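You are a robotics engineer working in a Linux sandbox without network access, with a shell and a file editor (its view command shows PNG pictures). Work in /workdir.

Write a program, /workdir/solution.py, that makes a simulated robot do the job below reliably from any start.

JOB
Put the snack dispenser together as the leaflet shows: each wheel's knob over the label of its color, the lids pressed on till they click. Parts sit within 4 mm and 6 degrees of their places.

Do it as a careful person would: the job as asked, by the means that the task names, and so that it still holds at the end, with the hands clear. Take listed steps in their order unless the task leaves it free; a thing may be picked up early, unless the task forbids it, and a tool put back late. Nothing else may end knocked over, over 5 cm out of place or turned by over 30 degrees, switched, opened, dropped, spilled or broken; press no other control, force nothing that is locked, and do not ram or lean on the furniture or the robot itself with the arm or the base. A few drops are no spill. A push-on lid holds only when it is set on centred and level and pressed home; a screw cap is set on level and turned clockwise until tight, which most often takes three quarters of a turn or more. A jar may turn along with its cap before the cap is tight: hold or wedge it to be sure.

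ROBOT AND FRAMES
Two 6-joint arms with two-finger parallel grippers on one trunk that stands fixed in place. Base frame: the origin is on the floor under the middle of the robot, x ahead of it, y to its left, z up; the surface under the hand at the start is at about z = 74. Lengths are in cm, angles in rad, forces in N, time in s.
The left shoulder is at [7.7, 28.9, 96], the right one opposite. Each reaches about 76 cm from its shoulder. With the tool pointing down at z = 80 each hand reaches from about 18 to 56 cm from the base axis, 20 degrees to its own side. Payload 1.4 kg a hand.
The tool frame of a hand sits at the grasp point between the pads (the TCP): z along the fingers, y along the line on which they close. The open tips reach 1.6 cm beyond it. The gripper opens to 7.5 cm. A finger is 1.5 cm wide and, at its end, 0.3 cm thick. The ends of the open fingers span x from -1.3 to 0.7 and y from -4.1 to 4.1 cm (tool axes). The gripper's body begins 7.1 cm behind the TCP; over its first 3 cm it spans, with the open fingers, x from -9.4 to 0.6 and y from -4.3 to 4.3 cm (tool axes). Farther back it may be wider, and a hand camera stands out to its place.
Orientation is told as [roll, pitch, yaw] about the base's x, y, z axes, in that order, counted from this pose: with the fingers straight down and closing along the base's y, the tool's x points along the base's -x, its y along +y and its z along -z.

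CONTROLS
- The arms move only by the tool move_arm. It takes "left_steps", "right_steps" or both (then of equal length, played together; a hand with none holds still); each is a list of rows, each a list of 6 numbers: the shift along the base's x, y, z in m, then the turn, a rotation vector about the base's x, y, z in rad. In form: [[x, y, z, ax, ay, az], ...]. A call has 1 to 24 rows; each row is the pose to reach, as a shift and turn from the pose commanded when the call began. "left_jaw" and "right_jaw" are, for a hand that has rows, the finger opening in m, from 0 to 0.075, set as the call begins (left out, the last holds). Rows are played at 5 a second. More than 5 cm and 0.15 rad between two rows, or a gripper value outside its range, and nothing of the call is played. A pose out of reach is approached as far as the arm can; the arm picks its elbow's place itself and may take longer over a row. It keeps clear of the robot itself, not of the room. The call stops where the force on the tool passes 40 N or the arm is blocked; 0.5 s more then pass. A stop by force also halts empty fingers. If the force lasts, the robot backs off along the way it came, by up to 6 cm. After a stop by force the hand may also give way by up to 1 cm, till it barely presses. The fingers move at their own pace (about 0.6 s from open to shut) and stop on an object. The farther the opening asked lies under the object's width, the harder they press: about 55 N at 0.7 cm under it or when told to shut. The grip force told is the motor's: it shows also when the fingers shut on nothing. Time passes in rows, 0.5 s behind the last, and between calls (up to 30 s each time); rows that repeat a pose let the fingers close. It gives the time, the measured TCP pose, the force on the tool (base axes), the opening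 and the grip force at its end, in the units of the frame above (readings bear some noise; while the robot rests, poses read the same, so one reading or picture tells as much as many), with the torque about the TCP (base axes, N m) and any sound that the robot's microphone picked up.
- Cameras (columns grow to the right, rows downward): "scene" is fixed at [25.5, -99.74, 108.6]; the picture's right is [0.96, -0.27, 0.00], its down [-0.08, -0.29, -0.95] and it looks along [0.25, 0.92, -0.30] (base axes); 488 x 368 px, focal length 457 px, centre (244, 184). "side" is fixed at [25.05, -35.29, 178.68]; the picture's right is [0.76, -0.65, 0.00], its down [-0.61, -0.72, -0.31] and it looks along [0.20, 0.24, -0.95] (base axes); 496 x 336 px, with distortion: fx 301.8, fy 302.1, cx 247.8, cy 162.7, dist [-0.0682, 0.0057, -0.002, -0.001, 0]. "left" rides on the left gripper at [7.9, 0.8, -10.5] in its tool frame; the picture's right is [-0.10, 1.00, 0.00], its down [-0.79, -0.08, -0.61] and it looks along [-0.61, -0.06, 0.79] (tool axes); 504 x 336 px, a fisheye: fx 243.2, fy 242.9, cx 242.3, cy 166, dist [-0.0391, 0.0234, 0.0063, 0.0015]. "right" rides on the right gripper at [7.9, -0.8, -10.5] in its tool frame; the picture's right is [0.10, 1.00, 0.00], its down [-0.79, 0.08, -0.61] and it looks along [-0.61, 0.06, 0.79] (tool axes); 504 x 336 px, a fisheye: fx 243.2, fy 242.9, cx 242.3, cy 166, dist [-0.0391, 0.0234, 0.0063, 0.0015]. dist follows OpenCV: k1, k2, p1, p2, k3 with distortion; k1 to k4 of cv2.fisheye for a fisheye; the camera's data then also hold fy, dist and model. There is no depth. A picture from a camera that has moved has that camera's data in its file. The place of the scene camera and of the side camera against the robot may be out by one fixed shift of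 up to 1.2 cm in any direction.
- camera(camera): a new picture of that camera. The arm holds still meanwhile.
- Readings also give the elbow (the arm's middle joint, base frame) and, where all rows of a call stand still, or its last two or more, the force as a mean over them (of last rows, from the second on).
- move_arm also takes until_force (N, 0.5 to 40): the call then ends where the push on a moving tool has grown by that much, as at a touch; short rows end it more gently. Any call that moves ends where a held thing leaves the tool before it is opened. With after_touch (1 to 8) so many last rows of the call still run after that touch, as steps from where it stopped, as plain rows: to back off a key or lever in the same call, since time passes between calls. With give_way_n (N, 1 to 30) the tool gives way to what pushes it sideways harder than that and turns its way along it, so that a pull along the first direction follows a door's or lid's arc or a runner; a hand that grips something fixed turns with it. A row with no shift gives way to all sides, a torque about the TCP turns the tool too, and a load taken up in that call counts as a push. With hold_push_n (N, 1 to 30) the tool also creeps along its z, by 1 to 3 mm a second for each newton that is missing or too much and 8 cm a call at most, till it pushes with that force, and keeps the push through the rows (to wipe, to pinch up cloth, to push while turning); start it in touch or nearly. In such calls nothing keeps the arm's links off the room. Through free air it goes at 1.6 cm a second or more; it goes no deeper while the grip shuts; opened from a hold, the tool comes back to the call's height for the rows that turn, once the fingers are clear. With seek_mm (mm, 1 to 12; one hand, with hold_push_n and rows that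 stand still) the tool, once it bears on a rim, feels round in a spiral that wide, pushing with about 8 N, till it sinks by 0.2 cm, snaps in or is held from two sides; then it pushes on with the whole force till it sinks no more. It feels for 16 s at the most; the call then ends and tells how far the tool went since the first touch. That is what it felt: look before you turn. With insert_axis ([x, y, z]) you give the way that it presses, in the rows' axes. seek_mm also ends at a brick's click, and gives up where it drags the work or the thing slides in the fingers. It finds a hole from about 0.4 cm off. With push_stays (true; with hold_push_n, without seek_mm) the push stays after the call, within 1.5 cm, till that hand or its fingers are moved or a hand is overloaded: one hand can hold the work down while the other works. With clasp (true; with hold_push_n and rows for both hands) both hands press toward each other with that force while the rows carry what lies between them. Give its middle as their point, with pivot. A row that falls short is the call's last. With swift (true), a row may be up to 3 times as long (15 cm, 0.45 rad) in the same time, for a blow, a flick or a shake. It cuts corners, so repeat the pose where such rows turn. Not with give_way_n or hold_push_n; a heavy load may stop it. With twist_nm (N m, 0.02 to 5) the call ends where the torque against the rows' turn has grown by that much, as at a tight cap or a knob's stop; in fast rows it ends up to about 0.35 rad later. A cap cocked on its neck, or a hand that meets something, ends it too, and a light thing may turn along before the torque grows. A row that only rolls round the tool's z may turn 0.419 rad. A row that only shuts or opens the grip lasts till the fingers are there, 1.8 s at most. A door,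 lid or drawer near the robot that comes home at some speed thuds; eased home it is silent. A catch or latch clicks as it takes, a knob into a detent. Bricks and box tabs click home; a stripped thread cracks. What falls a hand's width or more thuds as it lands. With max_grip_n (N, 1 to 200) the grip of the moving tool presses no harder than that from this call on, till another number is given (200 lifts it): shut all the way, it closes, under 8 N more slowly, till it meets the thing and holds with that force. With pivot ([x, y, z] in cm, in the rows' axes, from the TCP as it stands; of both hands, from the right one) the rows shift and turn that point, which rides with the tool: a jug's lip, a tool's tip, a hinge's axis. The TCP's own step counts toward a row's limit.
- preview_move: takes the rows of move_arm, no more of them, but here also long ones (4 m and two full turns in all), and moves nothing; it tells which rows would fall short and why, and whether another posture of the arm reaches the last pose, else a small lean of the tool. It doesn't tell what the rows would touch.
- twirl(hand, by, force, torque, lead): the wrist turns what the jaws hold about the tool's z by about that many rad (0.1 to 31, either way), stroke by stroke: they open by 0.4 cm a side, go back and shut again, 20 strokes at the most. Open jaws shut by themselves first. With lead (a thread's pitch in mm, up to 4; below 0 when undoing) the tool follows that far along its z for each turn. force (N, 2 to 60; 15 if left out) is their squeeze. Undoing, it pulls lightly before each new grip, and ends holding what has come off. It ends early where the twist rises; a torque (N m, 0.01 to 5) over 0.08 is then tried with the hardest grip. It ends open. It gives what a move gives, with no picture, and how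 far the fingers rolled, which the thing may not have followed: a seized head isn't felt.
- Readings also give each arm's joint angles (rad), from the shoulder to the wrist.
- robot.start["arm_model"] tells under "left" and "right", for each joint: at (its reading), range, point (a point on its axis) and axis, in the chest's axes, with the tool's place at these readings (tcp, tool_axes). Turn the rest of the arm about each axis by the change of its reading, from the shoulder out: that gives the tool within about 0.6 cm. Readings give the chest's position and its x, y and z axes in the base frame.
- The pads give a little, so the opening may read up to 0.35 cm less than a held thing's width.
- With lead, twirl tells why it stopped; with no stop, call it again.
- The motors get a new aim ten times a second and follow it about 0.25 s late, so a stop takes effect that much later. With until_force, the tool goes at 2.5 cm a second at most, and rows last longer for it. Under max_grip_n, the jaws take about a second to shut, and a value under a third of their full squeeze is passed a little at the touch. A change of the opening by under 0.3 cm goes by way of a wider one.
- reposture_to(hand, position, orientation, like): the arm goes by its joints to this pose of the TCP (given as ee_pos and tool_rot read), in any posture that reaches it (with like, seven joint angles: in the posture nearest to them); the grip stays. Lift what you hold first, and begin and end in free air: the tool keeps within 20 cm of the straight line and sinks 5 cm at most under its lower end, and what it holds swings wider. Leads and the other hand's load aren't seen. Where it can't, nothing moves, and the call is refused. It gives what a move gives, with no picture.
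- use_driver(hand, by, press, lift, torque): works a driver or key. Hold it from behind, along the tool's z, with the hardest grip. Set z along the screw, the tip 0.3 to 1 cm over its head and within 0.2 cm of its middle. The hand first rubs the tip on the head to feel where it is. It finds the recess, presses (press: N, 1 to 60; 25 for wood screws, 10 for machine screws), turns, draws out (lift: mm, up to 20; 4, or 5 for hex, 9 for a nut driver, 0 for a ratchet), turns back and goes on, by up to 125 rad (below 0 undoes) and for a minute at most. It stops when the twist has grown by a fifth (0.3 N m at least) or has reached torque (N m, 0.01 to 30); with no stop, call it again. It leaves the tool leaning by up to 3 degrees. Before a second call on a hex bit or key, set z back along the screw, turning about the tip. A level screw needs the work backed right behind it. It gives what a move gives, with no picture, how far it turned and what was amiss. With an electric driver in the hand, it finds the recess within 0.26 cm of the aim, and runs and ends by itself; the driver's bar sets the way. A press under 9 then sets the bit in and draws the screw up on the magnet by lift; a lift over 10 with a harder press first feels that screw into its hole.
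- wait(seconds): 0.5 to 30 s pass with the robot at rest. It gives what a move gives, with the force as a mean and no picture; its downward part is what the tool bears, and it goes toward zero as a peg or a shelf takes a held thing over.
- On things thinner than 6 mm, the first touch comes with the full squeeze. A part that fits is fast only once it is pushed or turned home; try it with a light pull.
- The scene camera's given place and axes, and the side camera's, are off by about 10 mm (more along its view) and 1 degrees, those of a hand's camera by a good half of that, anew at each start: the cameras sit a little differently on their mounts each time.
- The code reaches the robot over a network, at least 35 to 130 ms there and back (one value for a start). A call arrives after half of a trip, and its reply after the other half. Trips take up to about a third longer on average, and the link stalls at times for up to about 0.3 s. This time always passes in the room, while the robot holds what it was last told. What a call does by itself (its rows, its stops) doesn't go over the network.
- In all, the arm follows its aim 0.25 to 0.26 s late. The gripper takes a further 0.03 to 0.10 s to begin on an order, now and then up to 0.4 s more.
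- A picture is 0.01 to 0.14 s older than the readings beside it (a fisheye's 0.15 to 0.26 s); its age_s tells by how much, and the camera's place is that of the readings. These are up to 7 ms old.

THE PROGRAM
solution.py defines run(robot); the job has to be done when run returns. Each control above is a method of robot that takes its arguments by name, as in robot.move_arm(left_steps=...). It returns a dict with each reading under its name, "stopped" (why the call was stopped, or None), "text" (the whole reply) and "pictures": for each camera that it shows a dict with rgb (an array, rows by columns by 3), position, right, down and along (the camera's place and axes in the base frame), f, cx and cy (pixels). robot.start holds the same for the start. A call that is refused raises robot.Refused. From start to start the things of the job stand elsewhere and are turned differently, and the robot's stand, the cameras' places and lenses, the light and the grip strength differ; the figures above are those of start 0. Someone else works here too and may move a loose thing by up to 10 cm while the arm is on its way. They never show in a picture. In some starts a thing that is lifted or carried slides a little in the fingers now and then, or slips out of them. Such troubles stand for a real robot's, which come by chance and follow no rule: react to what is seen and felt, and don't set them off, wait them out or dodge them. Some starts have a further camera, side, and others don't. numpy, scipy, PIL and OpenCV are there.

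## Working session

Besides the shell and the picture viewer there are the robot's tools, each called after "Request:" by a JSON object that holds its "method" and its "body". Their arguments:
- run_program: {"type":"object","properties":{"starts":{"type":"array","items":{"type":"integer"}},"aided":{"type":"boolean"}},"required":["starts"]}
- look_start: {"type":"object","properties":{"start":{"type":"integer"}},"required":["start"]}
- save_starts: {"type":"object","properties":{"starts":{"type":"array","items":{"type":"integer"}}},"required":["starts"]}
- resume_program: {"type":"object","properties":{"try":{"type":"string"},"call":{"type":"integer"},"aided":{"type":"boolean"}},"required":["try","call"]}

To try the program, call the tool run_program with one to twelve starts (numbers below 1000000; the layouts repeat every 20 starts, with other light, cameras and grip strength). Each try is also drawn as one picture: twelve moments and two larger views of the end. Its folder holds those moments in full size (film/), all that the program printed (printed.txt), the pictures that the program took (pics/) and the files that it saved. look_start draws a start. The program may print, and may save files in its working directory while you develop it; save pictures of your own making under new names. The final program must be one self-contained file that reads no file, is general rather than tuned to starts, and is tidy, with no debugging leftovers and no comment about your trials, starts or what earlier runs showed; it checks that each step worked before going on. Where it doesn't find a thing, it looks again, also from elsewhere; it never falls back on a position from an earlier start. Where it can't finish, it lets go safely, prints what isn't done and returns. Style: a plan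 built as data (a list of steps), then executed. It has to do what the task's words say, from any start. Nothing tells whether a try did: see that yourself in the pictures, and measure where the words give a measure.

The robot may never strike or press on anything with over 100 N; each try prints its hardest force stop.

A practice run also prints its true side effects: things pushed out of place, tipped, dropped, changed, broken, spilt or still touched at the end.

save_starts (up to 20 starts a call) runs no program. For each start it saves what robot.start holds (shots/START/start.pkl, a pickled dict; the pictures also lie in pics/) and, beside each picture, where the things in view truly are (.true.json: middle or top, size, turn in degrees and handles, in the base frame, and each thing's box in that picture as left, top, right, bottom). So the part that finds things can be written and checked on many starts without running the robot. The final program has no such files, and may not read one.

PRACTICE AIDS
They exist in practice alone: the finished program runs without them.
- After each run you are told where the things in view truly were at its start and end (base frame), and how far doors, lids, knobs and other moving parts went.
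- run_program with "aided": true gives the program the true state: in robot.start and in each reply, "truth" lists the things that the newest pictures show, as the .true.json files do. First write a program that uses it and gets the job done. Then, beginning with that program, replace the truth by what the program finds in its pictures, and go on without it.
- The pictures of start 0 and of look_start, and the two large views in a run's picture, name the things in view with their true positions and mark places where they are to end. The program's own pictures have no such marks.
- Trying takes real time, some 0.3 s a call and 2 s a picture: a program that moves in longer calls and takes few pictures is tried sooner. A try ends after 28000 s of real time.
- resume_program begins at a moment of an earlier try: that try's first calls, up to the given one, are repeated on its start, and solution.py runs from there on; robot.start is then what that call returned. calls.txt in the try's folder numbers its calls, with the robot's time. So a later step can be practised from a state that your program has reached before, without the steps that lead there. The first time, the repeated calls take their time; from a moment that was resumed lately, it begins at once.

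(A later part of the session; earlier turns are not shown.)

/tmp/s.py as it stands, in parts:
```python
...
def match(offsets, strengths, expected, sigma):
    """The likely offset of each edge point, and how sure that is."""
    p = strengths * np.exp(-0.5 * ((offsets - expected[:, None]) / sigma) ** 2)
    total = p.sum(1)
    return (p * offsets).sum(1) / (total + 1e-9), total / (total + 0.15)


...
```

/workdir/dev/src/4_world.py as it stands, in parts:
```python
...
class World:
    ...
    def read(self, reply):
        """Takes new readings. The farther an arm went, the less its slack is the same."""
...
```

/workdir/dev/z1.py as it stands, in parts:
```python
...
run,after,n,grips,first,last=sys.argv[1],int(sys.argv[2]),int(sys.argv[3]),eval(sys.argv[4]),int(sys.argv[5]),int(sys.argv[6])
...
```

View /workdir/runs/041_start336/film.png

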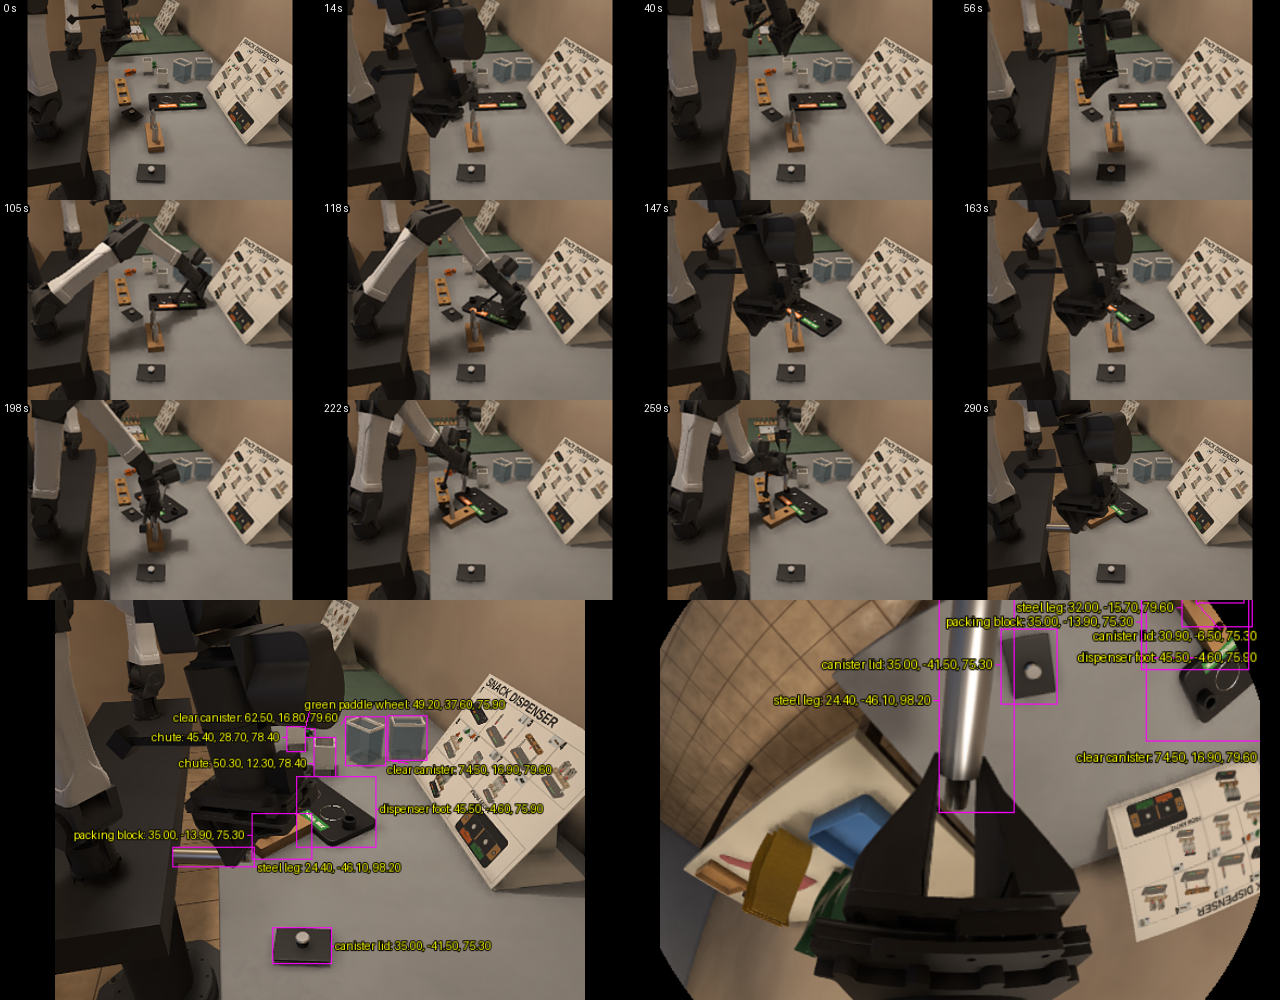

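```bash
cd /workdir/dev; sed -n 135,424p src/5_plan.py
```

```text
         'bridge': Seat(0, 0, 10.1, 2.0, 'leg', HALF_TURN),
         'chute': Seat(CHUTE_X, 0, 9.3, 2.4, 'bridge', HALF_TURN),
         'orange': WHEEL_SEAT, 'green': WHEEL_SEAT,
         'canister': Seat(CHUTE_X, 0, 16.85, 1.25, 'chute', HALF_TURN),
         'lid': Seat(CHUTE_X, 0, 27.45, 0.65, 'canister', HALF_TURN)}
HOVER, LIFT, BACK_OFF = 1.8, 3.5, 5.0


def swing(end, turn, run):
    """A drag of the foot by one socket. Its far end only follows, so the grip need not turn it."""
    far = np.array([-13.0 * end, 0, 0])
    path = [pose(rz(t * turn), far + t * run * np.sinc(t * turn / 2 / np.pi) * rz(t * turn / 2)[:, 0]) @ pose(p=-far)
            for t in np.linspace(0, 1, 9)]
    return Swing(end, np.array(path), 0.5 + abs(run) / 30 + abs(turn) / 3)


Swing = namedtuple('Swing', 'end path cost')
SWINGS = [swing(end, turn * DEG, run) for end, turn, run in product((-1, 1), range(-70, 71, 10), range(-12, 13, 3))
          if turn or run]


def seat_pose(kind, side):
    seat = SEATS[kind]
    return pose(p=(side * seat.x, seat.y, seat.z))


CORNER_FIRST = [(-0.3, 0.5, 9, 0), (-0.3, 0, 9, 0), (-0.3, -0.55, 9, 0), (0.3, -0.6, 9, 0), (0.3, -0.7, 7, 3),
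                (0.3, -0.78, 5, -3), (0.3, -0.85, 3, 3), (0.3, -0.9, 1.5, -3), (0.2, -1, 0, 0), (0.1, -1.3, 0, 0),
                (0, -1.65, 0, 0)]


@lru_cache
def ways_in(kind, side):
    """Lists of poses, in the seat's frame, that lead a part home.

    The canister's spout fits closely: one corner dips in and feels for the chute's corner, then it rocks upright.
    """
    depth = SEATS[kind].depth
    if kind != 'canister':
        heights = np.r_[depth + np.array([0.8, 0.5, 0.2]), np.linspace(depth - 0.35, 0.2, 1 + int(depth + 0.4)), -0.4]
        return np.array([[pose(p=height * UP) for height in heights]])
    ways = []
    for toward in np.array([(side, -1, 0), (side, 1, 0)]):
        corner, hinge = toward * [2.45, 2.23, 0], np.cross(UP, toward)
        ways.append([pose(rz(yaw * DEG) @ rot(hinge * lean * DEG), corner + ahead * toward + (depth + up) * UP)
                     @ pose(p=-corner) for ahead, up, lean, yaw in CORNER_FIRST])
    return np.array(ways)


def on_table(rest, x, y, yaw):
    return pose(rz(yaw), (x, y, TABLE)) @ rest


# ---------------------------------------------------------- room for the arm

STAND = [[(-40, 15), both(45), (0, 90)], [(-40, 7), both(23), (0, 150)],
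         [(-40, 14.5), (23, 37), (0, 104)], [(-40, 14.5), (-37, -23), (0, 104)]]
JOINT_REACH = np.array([45, 45, 35, 22, 20, 12])

# Balls that fill the forearm: their shares of the elbow and the two wrist joints, and their radii.
LINK_BALLS = np.array([[1, 0, 0, 5], [0.7, 0.3, 0, 4], [0.4, 0.6, 0, 4], [0, 1, 0, 4.5], [0, 0.5, 0.5, 4],
                       [0, 0, 1, 4]])


def arm_balls(hand, q, T, opening):
    balls = hand_balls(round(opening, 1))
    links = LINK_BALLS[:, :3] @ skeleton(hand, q)
    return np.concatenate([place(T, balls[:, :3]), links], -2), np.r_[balls[:, 3], LINK_BALLS[:, 3]]


def over_table(centres, radii):
    return (centres[..., 2] - radii).min(1) - TABLE


def strain(q):
    """Grows toward the ends of the joints' ranges, and as the elbow straightens."""
    spare = np.minimum(q - JOINT_LOW, JOINT_HIGH - q).min(-1)
    bend = q[..., 2] + KINK
    return np.where((spare > 0.05) & (bend > 0.25), 0.01 / spare.clip(0.05) ** 2 + 0.1 / bend.clip(0.25) ** 3, np.inf)


class Planner:
    def __init__(self, world):
        self.world = world
        self.rng = np.random.default_rng(0)
        self.failures = Counter()

    def bodies(self, *but):
        return self.world.bodies(*but) + [(SHAPES[trace.kind].boxes, trace.T) for trace in self.world.traces]

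    def costs(self, hand, grasps, T, rise, others, mates=(), only=True):
        """For each grasp, the cost of holding a part at T and `rise` above it, and of coming or going empty.

        The hand may pass close to the part's mates, and keeps farther from the others.
        """
        cost = np.full(len(grasps), np.inf)
        index = np.flatnonzero(np.broadcast_to(only, len(grasps)))
        if not len(index):
            return cost
        tools = T @ np.array([grasps[k].T for k in index])
        stages = np.stack([tools, shifted(tools, rise / 2 * UP), shifted(tools, rise * UP)]
                          + [way_out(tools, share * BACK_OFF) for share in (0.25, 0.6, 1)], 1)
        q = self.world.joints(hand, stages)
        effort = strain(q).max(1)
        openings = np.where(np.isfinite(effort), [grasps[k].opening for k in index], 0)
        for opening in np.unique(openings[openings > 0]):
            k = openings == opening
            centres, radii = arm_balls(hand, q[k], stages[k], opening)
            centres, radii = centres.reshape(k.sum(), -1, 3), np.tile(radii, 6)
            wide = Obstacles(list(others) + [(STAND, pose())]).clearance(centres, radii, 2.5)
            tight = np.minimum(Obstacles(mates).clearance(centres, radii, 1.0), over_table(centres, radii))
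            nearness = 0.3 / wide.clip(0.25) + 0.3 / wide.clip(0.25) ** 2 + 0.1 / tight.clip(0.12)
            cost[index[k]] = np.where((wide > 0.25) & (tight > 0.12), effort[k] + nearness, np.inf)
        return cost

    def pick_costs(self, hand, thing, T=None, only=True, others=None, without=()):
        """The cost of each grasp for lifting a thing, where it is or at T, among the things that are there or others.

        Only as a last resort does the hand pass close to what is built, for a thing that has fallen there.
        """
        grasps, here = GRASPS[thing.kind], self.world.where(thing)
        costs = self.costs(hand, grasps, here if T is None else T, LIFT,
                           self.bodies(thing, *without) if others is None else others, only=only)
        if T is None and others is None:
            built = [part for part in self.world.things if part.side is not None or part.kind == 'foot']
            mates = [(part.shape.boxes, self.world.where(part)) for part in built]
            close = self.costs(hand, grasps, here, LIFT, self.bodies(thing, *without, *built), mates, only)
            costs = np.minimum(costs, close + 6)
        return costs + [g.cost / 2 + self.failures[hand, id(g)] for g in grasps]

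    def entry_costs(self, hand, kind, side, T, grips):
        """For each of a part's ways into its seat at T, and each grip, the arm's strain."""
        return strain(self.world.joints(hand, T @ ways_in(kind, side)[:, ::3, None] @ grips)).max(1)

    def seat_costs(self, hand, kind, side, F, grasps, others, mates):
        """For each grasp, the least cost of seating a part with the foot at F, and the turn that gives it."""
        seat, T, grips = SEATS[kind], F @ seat_pose(kind, side), np.array([g.T for g in grasps])
        table = []
        for turn in seat.turns:
            entry = self.entry_costs(hand, kind, side, T, turn @ grips).min(0)
            table.append(entry / 4 + self.costs(hand, grasps, T @ turn, seat.depth + HOVER, others, mates, entry < 4))
        return np.min(table, 0) + [g.cost / 2 for g in grasps], np.argmin(table, 0)

    def spots(self, thing, avoid, count):
        """Free places on the table for a thing, upright or as it lies now."""
        up = self.world.where(thing)[2, :3]
        rests = RESTS[thing.kind]
        rests = [rests[0], max(rests, key=lambda rest: abs(rest[2, :3] @ up))]
        draws = self.rng.uniform([24, -50, -np.pi], [56, 50, np.pi], (20 * count, 3))
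        poses = np.array([on_table(rests[k % 3 // 2], *draw) for k, draw in enumerate(draws)])
        skins = place(poses, thing.shape.skin)
        free = (self.world.inland(skins).min(1) > 2.5) & (skins[..., 0] < 62).all(1)
        free[free] = Obstacles(self.bodies(thing) + list(avoid)).clearance(skins[free], 0) > 1.8
        return poses[free][:count]

    def vantage(self, hand, point, across):
        """A tool pose, with room round it, from which the hand's camera sees the point, best across a given line."""
        world = self.world
        mount = world.arms[hand].camera.T[:3, 3]
        toward = np.arctan2(*(point - shoulder(hand))[1::-1])
        tools, costs = [], []
        for distance, slope, swing, aside in product((26, 32, 38, 45), (15, 30, 45, 60), range(-90, 91, 15),
                                                     (-25, 0, 25)):
            heading = toward + swing * DEG
            T = tool_pose((0, 0, 0), heading + aside * DEG, (72 - slope) * DEG)
            tools.append(shifted(T, point - distance * rz(heading) @ ry(slope * DEG)[:, 0] - T[:3, :3] @ mount))
            costs.append(distance / 8 + abs(slope - 35) / 30 + abs(aside) / 60 + self.rng.uniform(0, 0.5)
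                         + 5 * (rz(heading)[:, 0] @ unit(across * [1, 1, 0])) ** 2)
        tools = np.array(tools)
        q = world.joints(hand, tools)
        costs = np.where(np.isfinite(strain(q)), costs + strain(q), np.inf)
        usable = np.flatnonzero(np.isfinite(costs) & (self.risk(hand, tools) == 0))
        usable = usable[self.room(hand, 3.0, 7.0)(q[usable]) > 6] if len(usable) else usable
        if not len(usable):
            return None
        ring = point + np.array(list(product(both(3.5), both(3.5), both(2))))
        other = [(hand_solid(7.5), world.tool(OTHER[hand]))]
        eyes = place(tools[usable], [mount])
        hiding = np.array([hidden(ring, eye[0], other).mean() for eye in eyes])
        sights = point + unit(eyes - point) * np.arange(6, 20, 1.5)[:, None]
        hiding += 1 - Obstacles(self.bodies()).clearance(sights, 0, 3).clip(0) / 3
        return tools[usable[np.argmin(costs[usable] + 4 * hiding)]]

    def roomy(self, hand, T):
        """The tool pose, or one a little back from it, if the hand has room there."""
        tools = np.array([shifted(T, step) for step in ([0, 0, 0], [-3, 0, 5], [-5, 0, 9])])
        q = self.world.joints(hand, tools)
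        gaps = Obstacles(self.bodies()).clearance(*arm_balls(hand, q, tools, 3.0), 5)
        return next(iter(tools[np.isfinite(strain(q)) & (gaps > 4)]), None)

    def room(self, hand, opening, most=4.0):
        """A function that gives the arm's clearance, with what it holds, for rows of joint angles."""
        world, other = self.world, OTHER[hand]
        held = world.held(hand)
        centres, radii = arm_balls(other, world.joints(other, world.tool(other)), world.tool(other), 7.5)
        cubes = [np.c_[c - r, c + r] for c, r in zip(centres, radii) if r > 2]
        cubes.append(world.tool(other)[:3, 3, None] + both(4))
        obstacles = Obstacles(self.bodies(held) + [(STAND + cubes, pose())])
        load = place(held.T, held.shape.skin) if held else np.zeros((0, 3))

        def clearance(q):
            tools = world.tool_at(hand, q)
            centres, radii = arm_balls(hand, q, tools, opening)
            centres, radii = np.concatenate([centres, place(tools, load)], 1), np.r_[radii, np.zeros(len(load))]
            return np.minimum(obstacles.clearance(centres, radii, most), over_table(centres, radii))
        return clearance

    def gap_at(self, hand, T):
        """The arm's clearance with the tool at T; below zero if it cannot go there."""
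        q = self.world.joints(hand, T)
        return self.room(hand, self.world.widths[hand])(q[None])[0] if np.isfinite(strain(q)) else -1.0

    def risk(self, hand, tools):
        """Grows as a load goes high, over things or near the table's edge, or a hand low while parts are missing."""
        world, held = self.world, self.world.held(hand)
        risk = np.maximum(TABLE + 18 - tools[:, 2, 3], 0) * bool(world.missing())
        if held:
            middle = place(tools @ held.T, [held.shape.middle])[:, 0]
            below = np.vstack([place(world.where(t), t.shape.body) for t in world.things if t is not held])
            apart = norm(middle[:, None, :2] - below[::3, :2]).min(1) - np.ptp(held.shape.body, axis=0).max() / 2
            risk += (middle[:, 2] - TABLE) / 10 + (12 - world.inland(middle)).clip(0) / 2 + (4 - apart).clip(0, 6) / 3
        return risk

    def route(self, hand, start, goal, opening):
        """Joint angles from start to goal, one set a row, spaced closer where there is little room."""
        clearance = self.room(hand, opening)
        ends = np.array([start, goal])
        spots, tight = forward(hand, ends)[:, :3, 3], clearance(ends)
        for wanted in (2.5, 1.6, 1.0):
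            def free(a, b):
                q = np.linspace(a, b, 2 + int(norm((b - a) * JOINT_REACH) / 1.5))
                away = norm(forward(hand, q)[:, None, :3, 3] - spots)
                needed = (np.minimum(tight - 0.2, 0.7 * tight) + wanted / 20 * away).min(1)
                return (clearance(q) > np.minimum(needed, wanted)).all()
            corners = [start, goal] if free(start, goal) else self.grow(hand, ends, free)
            if corners:
                short = corners[:1]
                while short[-1] is not corners[-1]:
                    later = corners[1 + [corner is short[-1] for corner in corners].index(True):]
                    short.append(next((c for c in later[:0:-1] if free(short[-1], c)), later[0]))
                return self.paced(hand, self.eased(hand, short, free), clearance)
        raise Trouble('no free way for the %s arm' % hand)

    def grow(self, hand, ends, free):
        """Grows paths from both ends, mostly upward, till two of them can be joined."""
        trees = [[[end]] for end in ends]
        for k in range(500):
            mine, other = trees[k % 2], trees[1 - k % 2]
            path = mine[self.rng.integers(len(mine))]
            step = self.rng.uniform([-1, -0.7, 0], [0.4, 0.7, 1.3]) * self.rng.uniform(2, 14)
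            q = path[-1] + (ends[1 - k % 2] - path[-1]) * self.rng.choice([0, 0, 0.2, 0.5])
            q = inverse(hand, shifted(forward(hand, q), step))
            q = np.clip(q, JOINT_LOW + [0.1, 0.1, 0.33, 0.1, 0.1, 0.1], JOINT_HIGH - 0.1)
            if len(path) < 5 and free(path[-1], q):
                mine.append(path + [q])
                for meeting in sorted(other, key=lambda p: norm((p[-1] - q) * JOINT_REACH))[:2]:
                    if free(q, meeting[-1]):
                        return (mine[-1] + meeting[::-1])[::-1 if k % 2 else 1]
        return None

    def eased(self, hand, corners, free):
        """Bends a free path toward less risk."""
        def cost(*path):
            q = np.vstack([np.linspace(a, b, 8) for a, b in zip(path, path[1:])])
            risk = self.risk(hand, self.world.tool_at(hand, q))
            return norm(np.diff(q, axis=0) * JOINT_REACH) @ (1 + (risk[1:] + risk[:-1]) / 2)

        if not (self.world.held(hand) or self.world.missing()):
            return corners
        path = corners[:1] + [q for a, b in zip(corners, corners[1:]) for q in np.linspace(a, b, 4)[1:]]
        for k in self.rng.integers(1, len(path) - 1, 40 * len(path)):
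            before, here, after = path[k - 1:k + 2]
            q = here + ((before + after) / 2 - here) * self.rng.choice([0, 0.3, 0.7])
            q = inverse(hand, shifted(forward(hand, q), self.rng.normal(0, 2, 3)))
            if (np.isfinite(strain(q)) and cost(before, q, after) < cost(before, here, after) - 0.3
                    and free(before, q) and free(q, after)):
                path[k] = q
        return path

    def paced(self, hand, corners, clearance):
        rows = []
        for a, b in zip(corners, corners[1:]):
            q = np.linspace(a, b, 40)
            tools = forward(hand, q)
            steps = np.array([gap(T, before) for T, before in zip(tools[1:], tools)])
            pace = np.clip(clearance(q[1:]), 1, 2.6 if self.world.held(hand) else 4) / 4
            time = np.r_[0, np.cumsum(np.maximum(norm(steps[:, :3]) / 4, norm(steps[:, 3:]) / 0.13) / pace + 1e-6)]
            marks = np.linspace(0, time[-1], 2 + int(time[-1]))[1:]
            rows += [a + (b - a) * share for share in np.interp(marks, time, np.linspace(0, 1, 40))] + [b]
        return np.array(rows)
```

```bash
cd /workdir/runs; for s in 326 327 329; do echo == $s; grep -E "SLID|LIFTED|TROUBLE|^  LIFT " 041_start$s/log.txt | cut -c1-100 | tr '\n' '|' | sed 's/LIFTED/\n LIFTED/g' | cut -c1-150; echo; done; python - <<'E'
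import glob,re,numpy as np
rows=[]
for f in sorted(glob.glob('038_*/log.txt')+glob.glob('041_*/log.txt')):
    L=open(f).read().split('\n'); slid=0
    for i,l in enumerate(L):
        if l.startswith('SLID'): slid=float(l.split()[3])
        m=re.match(r'\s+ALT (\w+) own n(\d+) (.*) z(.*)',l)
        if m and m.group(1) not in('foot','lid','bridge'):
            ms=np.array(m.group(3).split(),float); zs=np.array([float(z) if z!='-' else 0 for z in m.group(4).split('/')]); n=int(m.group(2))
            far=[a for a,z in zip(ms[2:],zs[2:]) if z-zs[0]<-0.6]
            if far: rows.append((round((max(far)-ms[0])*n**.5,2),m.group(1),slid,f[9:12],i,ms[0]))
            slid=0
rows.sort(reverse=True)
for r in rows[:48]: print(r)
print(len(rows))
E
```

```text
== 326
SLID bridge by 0.1 w5.55|  LIFT 3.4|  
 LIFTED bridge est-true [ 2. -2.  0.]|  LIFT 3.5|  
 LIFTED leg est-true [ 1. -3.  0.]|  LIFT 3.5|  
 LIFTED leg est-true [ 0. -3.  0.]|  LIFT 3.5|  
 LIFTED bridge est-true [ 6. -2. -1.]|SLID chute by 1.3 w5.5|  LIFT 2.2|  LIFT 1.3|  
 LIFTED chute est-true [ 6. -2.  0.]|  LIFT 3.5|  
 LIFTED chute est-true [ 5. -3. -0.]|SLID canister by 1.1 w5.78|  LIFT 2.4|  LIFT 1.2|  
 LIFTED canister est-true [ 6. -3.  0.]|  LIFT 3.5|  
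 LIFTED orange est-true [ 6. -4.  1.]|  LIFT 3.5|  
 LIFTED orange est-true [ 8. -2.  2.]|  LIFT 3.5|  
 LIFTED green est-true [ 4. -2. -0.]|  LIFT 3.5|  
 LIFTED green est-true [ 6. -1. -3.]|  LIFT 3.5|  
 LIFTED canister est-true [ 3. -0.  1.]|SLID canister by 1.6 w5.75|  LIFT 1.9|  LIFT 1.6|  
 LIFTED canister est-true [ 4. -2.  1.]|  LIFT 3.5|  
 LIFTED lid est-true [ 2. -4.  1.]|SLID lid by 0.5 w2.0|  LIFT 3.0|  
 LIFTED lid est-true [ 2. -5.  1.]|

== 327
SLID bridge by 0.5 w5.52|  LIFT 3.0|  
 LIFTED bridge est-true [-3.  3.  0.]|  LIFT 3.5|  
 LIFTED leg est-true [-6.  4.  6.]|  LIFT 3.5|  
 LIFTED leg est-true [-5.  4. -0.]|TROUBLE the leg is no longer in the hand ['insert', 'travel', 'play', 'play', 'lose'] #163|   PLAY TROUBLE the leg 
 LIFTED leg est-true [-4.  6. -2.]|SLID leg by 1.7 w1.86|  LIFT 1.8|  LIFT 2.5|  
 LIFTED leg est-true [-3. 13. -7.]|SLID bridge by 0.4 w5.55|  LIFT 3.1|  
 LIFTED bridge est-true [-4.  3. -1.]|SLID chute by 0.7 w5.52|  LIFT 2.8|  
 LIFTED chute est-true [-4.  4.  0.]|SLID chute by 1.4 w5.52|  LIFT 2.1|  LIFT 1.2|  
 LIFTED chute est-true [-3.  3.  1.]|  LIFT 3.5|  
 LIFTED orange est-true [-2.  6.  2.]|  LIFT 3.5|  
 LIFTED orange est-true [-3.  4.  2.]|  LIFT 3.5|  
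 LIFTED green est-true [-2.  3. -1.]|  LIFT 3.5|  
 LIFTED green est-true [-2.  1.  0.]|SLID canister by 0.8 w5.74|  LIFT 2.7|  
 LIFTED canister est-true [-4.  5. -0.]|  LIFT 3.5|  
 LIFTED canister est-true [-3.  3.  1.]|SLID lid by 0.5 w2.01|  LIFT 3.0|  
 LIFTED lid est-true [-4.  2.  0.]|SLID lid by 0.5 w2.01|  LIFT 3.0|  
 LIFTED lid est-true [-3.  2.  1.]|

== 329
SLID bridge by 0.4 w5.56|  LIFT 3.1|  
 LIFTED bridge est-true [-7. -3.  0.]|SLID leg by 1.9 w1.86|  LIFT 1.6|  LIFT 2.1|  
 LIFTED leg est-true [-5. -2.  0.]|  LIFT 3.5|  
 LIFTED leg est-true [-9. -1. -1.]|SLID bridge by 0.2 w5.56|  LIFT 3.3|  
 LIFTED bridge est-true [-13.  -5.   0.]|SLID chute by 1.4 w5.1|  LIFT 2.1|  LIFT 1.4|  
 LIFTED chute est-true [-13.  -1.   1.]|SLID chute by 1.6 w5.51|  LIFT 1.9|  LIFT 1.6|  
 LIFTED chute est-true [-9. -3. -0.]|  LIFT 3.5|  
 LIFTED orange est-true [-11.  -3.   2.]|  LIFT 3.5|  
 LIFTED green est-true [-10.  -3.   0.]|  LIFT 3.5|  
 LIFTED canister est-true [-9. -1.  0.]|  LIFT 3.5|  
 LIFTED canister est-true [-13.  -3.   1.]|SLID canister by 2.1 w5.75|  LIFT 1.4|  LIFT 2.0|  
 LIFTED canister est-true [-10.  -0.   1.]|SLID lid by 0.3 w2.0|  LIFT 3.2|  
 LIFTED lid est-true [-6. -7. -0.]|  LIFT 3.5|  
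 LIFTED lid est-true [-4. -2.  1.]|

(np.float64(6.3), 'canister', 2.1, '329', 559, np.float64(-0.11))
(np.float64(3.2), 'chute', 1.6, '323', 282, np.float64(0.04))
(np.float64(3.12), 'chute', 1.3, '326', 372, np.float64(0.04))
(np.float64(2.98), 'canister', 1.9, '320', 548, np.float64(-0.02))
(np.float64(2.68), 'chute', 1.4, '321', 360, np.float64(0.08))
(np.float64(2.67), 'canister', 1.1, '326', 474, np.float64(-0.01))
(np.float64(2.5), 'leg', 2.0, '320', 151, np.float64(-0.09))
(np.float64(2.32), 'leg', 2.2, '322', 177, np.float64(-0.03))
(np.float64(1.94), 'canister', 1.6, '322', 706, np.float64(0.01))
(np.float64(1.89), 'chute', 1.4, '329', 278, np.float64(0.05))
(np.float64(1.84), 'leg', 1.7, '327', 266, np.float64(-0.16))
(np.float64(1.76), 'leg', 1.4, '327', 231, np.float64(-0.12))
(np.float64(1.63), 'leg', 1.9, '329', 113, np.float64(0.02))
(np.float64(1.62), 'chute', 1.3, '323', 336, np.float64(0.14))
(np.float64(1.59), 'leg', 2.2, '323', 178, np.float64(0.12))
(np.float64(1.5), 'leg', 2.1, '323', 119, np.float64(0.06))
(np.float64(1.38), 'canister', 1.6, '326', 722, np.float64(-0.0))
(np.float64(1.15), 'leg', 1.1, '321', 257, np.float64(0.14))
(np.float64(1.08), 'leg', 0, '321', 195, np.float64(0.06))
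(np.float64(0.93), 'leg', 2.2, '336', 125, np.float64(0.14))
(np.float64(0.87), 'canister', 1.1, '323', 522, np.float64(0.08))
(np.float64(0.65), 'leg', 0.5, '327', 117, np.float64(0.14))
(np.float64(0.54), 'leg', 0, '336', 131, np.float64(-0.05))
(np.float64(0.48), 'leg', 0, '321', 188, np.float64(0.08))
(np.float64(0.42), 'leg', 0, '336', 148, np.float64(-0.08))
(np.float64(0.35), 'leg', 1.8, '321', 182, np.float64(0.15))
(np.float64(0.35), 'canister', 0, '323', 528, np.float64(0.04))
(np.float64(0.33), 'canister', 0, '323', 555, np.float64(0.05))
(np.float64(0.17), 'canister', 0, '323', 535, np.float64(0.02))
(np.float64(0.17), 'canister', 0, '322', 724, np.float64(0.08))
(np.float64(0.0), 'canister', 0, '321', 701, np.float64(0.07))
(np.float64(-0.06), 'orange', 0, '321', 469, np.float64(0.04))
(np.float64(-0.09), 'orange', 0, '329', 392, np.float64(0.17))
(np.float64(-0.23), 'leg', 0, '322', 265, np.float64(0.2))
(np.float64(-0.25), 'leg', 0, '322', 273, np.float64(0.07))
(np.float64(-0.26), 'orange', 0, '323', 393, np.float64(0.08))
(np.float64(-0.32), 'orange', 0, '323', 446, np.float64(0.07))
(np.float64(-0.36), 'leg', 0, '323', 209, np.float64(0.23))
(np.float64(-0.39), 'leg', 0, '336', 171, np.float64(0.17))
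(np.float64(-0.42), 'leg', 0, '321', 211, np.float64(0.1))
(np.float64(-0.45), 'orange', 0, '329', 407, np.float64(0.17))
(np.float64(-0.46), 'leg', 0, '336', 183, np.float64(0.15))
(np.float64(-0.47), 'leg', 0, '326', 278, np.float64(0.27))
(np.float64(-0.6), 'orange', 0, '329', 380, np.float64(0.19))
(np.float64(-0.61), 'leg', 0, '336', 189, np.float64(0.16))
(np.float64(-0.62), 'leg', 0, '336', 165, np.float64(0.13))
(np.float64(-0.66), 'leg', 0, '323', 196, np.float64(0.2))
(np.float64(-0.67), 'leg', 0, '327', 240, np.float64(0.19))
256
```

```bash
cd /workdir/dev; cp -r src /tmp/src_bak10; grep -n "spots(" src/*.py *.py | grep -v strange; sed -n '/def built_before/,/def pushes/p' src/8_job.py; cat fake.py | head -60; cat all.sh; grep -n "def tool_pose" -A8 src/1_geom.py; grep -n "put_back\|spots" log.py
```

```text
src/5_plan.py:278:    def spots(self, thing, avoid, count):
src/8_job.py:289:        spots, others = self.planner.spots(thing, [], 300), self.planner.bodies(thing)
src/8_job.py:356:        for k, T in enumerate(planner.spots(thing, [(SITE_ROOM, F), *avoid], 900)):
    def built_before(self, kind, F):
        """The foot at F, with the parts that go on before this kind."""
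        return [(self.foot.shape.boxes, F)] + [
            (SHAPES[earlier].boxes, F @ seat_pose(earlier, side)) for earlier in ORDER[:ORDER.index(kind)]
            for side in self.sides(earlier) + [part.side for part in self.fitted(earlier)]]

    def left_lying(self, thing):
        """The other things that will still be on the table when this one is fitted."""
        later = self.loose(*FIXTURES, *ORDER[ORDER.index(thing.kind):])
        return [(other.shape.boxes, self.world.where(other)) for other in later if other is not thing]

    def seat_costs(self, hand, thing, side, F, grasps=None):
        mates = self.built_before(thing.kind, F)
        mates += [(part.shape.boxes, F @ part.T) for part in self.fitted(thing.kind)]
        grasps = grasps or GRASPS[thing.kind]
        return self.planner.seat_costs(hand, thing.kind, side, F, grasps, self.left_lying(thing), mates)

    def onward(self, thing, F, sides=None):
        """Each hand's grasp costs for seating a thing."""
        return {hand: np.min([self.seat_costs(hand, thing, side, F)[0] for side in sides or self.sides(thing.kind)], 0)
                for hand in SIDE}

    def direct(self, thing, onward, others=None, T=None):
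        """The best single grasp from the table to the seat."""
        costs = {hand: onward[hand] + self.planner.pick_costs(hand, thing, T, np.isfinite(onward[hand]), others)
                 for hand in SIDE}
        hand = min(SIDE, key=lambda h: costs[h].min())
        return Move(costs[hand].min(), thing, hand, GRASPS[thing.kind][costs[hand].argmin()], None)

    def righting_cost(self, thing, T):
        """How hard it is to get a grasp by which a thing that lies at T can be stood up."""
        if T[2, 2] > 0.9:
            return 0
        upright = np.array([g.T[2, 2] < -0.1 for g in GRASPS[thing.kind]])
        return 10 + min(20, *[self.planner.pick_costs(hand, thing, T, upright).min() for hand in SIDE])

    def aside(self, thing, F, sides=None, avoid=()):
        """The best way to set a thing down where it can later be taken to its seat, with the foot at F."""
        planner, best = self.planner, Move(np.inf, thing, None, None, None)
        picks = {hand: planner.pick_costs(hand, thing) for hand in SIDE}
        if not np.isfinite(list(picks.values())).any():
            return best
        onward, here = self.onward(thing, F, sides), self.world.where(thing)
        later = self.built_before(thing.kind, F) + self.left_lying(thing)
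        for k, T in enumerate(planner.spots(thing, [(SITE_ROOM, F), *avoid], 900)):
            if k > 200 and best.cost < 12:
                break
            cost = self.direct(thing, onward, later, T).cost
            if cost > 20 and best.cost > 20:
                cost = min(cost, 20 + norm((T - F)[:3, 3]) / 5 + self.righting_cost(thing, T))
            cost += norm(gap(T, here)[:3]) / 40
            for hand in SIDE:
                puts = cost + picks[hand] + planner.pick_costs(hand, thing, T, cost + picks[hand] < best.cost)
                if puts.min() < best.cost:
                    best = Move(puts.min(), thing, hand, GRASPS[thing.kind][puts.argmin()], T)
        return best

    def make_room(self, things):
        """Moves away one of the fewest parts that keep the hands from one of these things."""
        for count, thing in product((1, 2, 3), things):
            near = [other for other in self.loose(*ORDER[1:]) if 0 < norm((thing.T - other.T)[:3, 3]) < 25]
            for blockers in combinations(near, count):
                if np.isfinite([self.planner.pick_costs(hand, thing, without=blockers) for hand in SIDE]).any():
                    room = [([[both(16), both(16), (0, 30)]], on_table(pose(), *thing.T[:2, 3], 0))]
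                    move = min([self.aside(other, self.foot.T, avoid=room) for other in blockers], key=COST)
                    if np.isfinite(move.cost):
                        return self.carry_out(move)
        self.shove(things)

    def pushes(self, thing):
exec(open('/workdir/dev/lib.py').read())
import json
def truth_of(s):
    out={}
    for f in glob.glob(f'/workdir/shots/{s}/pics/*.true.json'):
        d=json.load(open(f)); d=d if isinstance(d,list) else d['things']
        for t in d: out[(t['name'],tuple(t['centre']))]=t
    return list(out.values())
class Fake:
    class Refused(Exception): pass
    def __init__(s,k):
        s.start=pickle.load(open(f'/workdir/shots/{k}/start.pkl','rb')); s.r=dict(s.start); s.T={h:read_pose(s.r,h) for h in SIDE}; s.rows=0; s.b=None; s.w=0
    def move_arm(s,**a):
        r=dict(s.r,stopped=None,text='heard: snap')
        for h in SIDE:
            if h+'_steps' in a:
                st=np.array(a[h+'_steps']); s.rows+=len(st)+3
                d=np.diff(np.vstack([np.zeros(6),st]),axis=0); assert norm(d[:,:3]).max()<.05
                Rs=Rotation.from_rotvec(np.vstack([np.zeros(3),st[:,3:]])); assert (Rs[1:]*Rs[:-1].inv()).magnitude().max()<.15
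                s.T[h]=T=twist(s.T[h],st[-1]*[100,100,100,1,1,1]); r[h+'_ee_pos']=T[:3,3]; r[h+'_tool_rot']=Rotation.from_matrix(T[:3,:3]@DOWN).as_euler('xyz')
                if h+'_jaw' in a: r[h+'_width']=a[h+'_jaw']*100 or s.w
        s.r=r; return r
class Dry(Builder):
    def look(s,hand,*a,**k): return list(s.world.things)
    def survey(s):
        for h in SIDE: s.park(h)
        if not s.handled:
            for hand in SIDE:
                n=0
                for stand in OVERVIEW:
                    T=s.planner.roomy(hand,mirrored(hand,*stand))
                    if T is not None: s.travel(hand,T,3.0); n+=1
                s.park(hand)
                if n<len(OVERVIEW): s.note.append(f'(over{n})')
    def inspect(s): pass
    def grip(s,h,t,g):
        s.robot.w=g.width; s.note.append(f"{t.kind[:3]}{h[0].upper()}{np.degrees(np.arccos(-(s.world.where(t)@g.T)[2,2])):.0f}{'p' if g.width<1 else 'x' if g.cost>3 else ''}"); super().grip(h,t,g)
    def set_down(s,h,T): s.note[-1]+='>T'+'L'*int(T[2,2]<.9); super().set_down(h,T)
    def rest(s,h,T):
        t=s.world.held(h); super().rest(h,T)
        if t.kind=='foot': s.note[-1]+=f'>({t.T[0,3]:.0f},{t.T[1,3]:.0f},{yaw_of(t.T)/DEG:.0f})'
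    def watch(s,*a,**k):
        ok=super().watch(*a,**k)
        if not ok: s.note[-1]+='(nowatch)'
        return ok
def setup(k):
    R=Fake(k); s=Dry(R); W=s.world; s.note=[]
    for n,T in true_world(truth_of(k)): W.put(n,T,variances((.1,.1,.01),(.1,.1,.7)))
    P=np.vstack([place(t.T,t.shape.skin) for t in W.things]); x0=min(33,P[:,0].min()-1.5); ym=(P[:,1].min()+P[:,1].max())/2
    W.table=np.array([[-1,0,x0],[1,0,-x0-70],[0,1,-ym-61],[0,-1,ym-61.]])
    W.put('leaflet',pose(rz(-np.pi/2),(max(P[:,0].max()+8,76),ym,TABLE)),variances(1,1))
    o=1 if k%2 else -1; s.labels={'orange':o,'green':-o}; s.note.append(f'e{x0:.0f}')
    return s
def dry(k,s=None):
    t0=time.time(); s=s or setup(k)
    global print; p=print; print=lambda *a:s.note.append('<<'+' '.join(map(str,a))+'>>')
    try: left=execute(s,[Step(x.goal,getattr(type(s),x.action.__name__),x.arguments) for x in PLAN]); s.withdraw()
    finally: print=p
    print(k,'UNDONE' if left else 'ok',f'{time.time()-t0:.0f}s sim{s.robot.rows/5:.0f}',' '.join(s.note),flush=True); return s
if sys.argv[0].endswith('fake.py'):
#!/bin/bash
cd /workdir; export OMP_NUM_THREADS=1 OPENBLAS_NUM_THREADS=1; (timeout 560 python3 dev/t6.py 0 1 2 3 4 5 6 7 8 9 > /tmp/f0.txt 2>&1 &  timeout 560 python3 dev/t6.py 10 11 12 13 14 15 16 17 18 19 > /tmp/f1.txt 2>&1; wait); cat /tmp/f0.txt /tmp/f1.txt | cut -c1-330
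167:def tool_pose(point, heading, tilt, roll=0.0):
168-    """Fingers down, leant by `tilt` so that they point toward `heading`."""
169-    return pose(rz(heading) @ ry(-tilt) @ DOWN @ rz(roll), point)
170-
171-
172-def read_pose(reply, hand):
173-    R = Rotation.from_euler('xyz', reply[hand + '_tool_rot']).as_matrix()
174-    return pose(R @ DOWN, reply[hand + '_ee_pos'])
```

```bash
cd /workdir/dev; ls; wc -l src/*.py; cat mk.sh; cat slide.py
```

```text
P.pkl
all.sh
am.py
am2.py
ba.py
base0.py
c1.py
cams.pkl
crop.py
d1.py
drop.py
ed.py
endsheet.py
endsheet2.py
ex1.py
ex2.py
ex3.py
ex4.py
fake.py
fing.py
lg.sh
lib.py
lint.py
log.py
meas.py
mk.sh
par.sh
phys.py
pick.py
r1.py
r2.py
r3.py
res.py
rp.py
seq.py
sh.py
slide.py
src
t1.py
t10.py
t11.py
t2.py
t3.py
t4.py
t5.py
t6.py
t7.py
t8.py
t9.py
tools.py
tr.sh
vis0.py
x1.py
x2.py
x3.py
x4.py
x5.py
y1.py
y2.py
z1.py
   174 src/1_geom.py
   289 src/2_shapes.py
   196 src/3_vision.py
   265 src/4_world.py
   424 src/5_plan.py
   125 src/6_move.py
   234 src/7_find.py
   657 src/8_job.py
    50 src/9_main.py
  2414 total
#!/bin/bash
cd /workdir/dev; cat src/[1-9]*.py tools.py log.py "$@" > ../solution.py
SLIDES={'leg':(1.2,2.6),'chute':(.8,1.8),'canister':(.8,2.2),'lid':(.3,.7),'bridge':(.3,.6)}; SRNG=[]
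_grip2=Handler.grip
def grip2(self,hand,thing,grasp):
    _grip2(self,hand,thing,grasp)
    if not SRNG: SRNG.append(np.random.default_rng(int(self.robot.start['pictures']['left']['rgb'].sum())%100003))
    if thing.kind in SLIDES and grasp.width>1.5 and self.world.where(thing)[2,2]>.9 and SRNG[0].random()<.6:
        d=SRNG[0].uniform(*SLIDES[thing.kind]); z=self.reading(hand)[2,3]
        self.jaw(hand,grasp.width+.6); self.shift(hand,np.r_[0,0,d,0,0,0],.6); w=self.jaw(hand,0)
        say(f'SLID {thing.kind} by {self.reading(hand)[2,3]-z:.1f} w{w}'); SLID[:]=[self.reading(hand)[2,3]-z]
SLID=[]; Handler.grip=grip2
def lift2(self,hand,thing,grasp):
    SLID.clear(); self.grip(hand,thing,grasp); height=self.world.where(thing)[2,3]+LIFT-sum(SLID)
    for k in range(2):
        lacking=height-self.world.where(thing)[2,3]
        if lacking>1 or k==0:
            say('  LIFT',round(lacking,1)); self.slide(hand,shifted(self.world.tool(hand),lacking*UP),0.6); self.check_hold(hand,self.look(hand))
    e=terr(self.world,thing); say('  LIFTED',thing.kind,'est-true',None if e is None else (e*10).round())
Handler.lift=lift2
```

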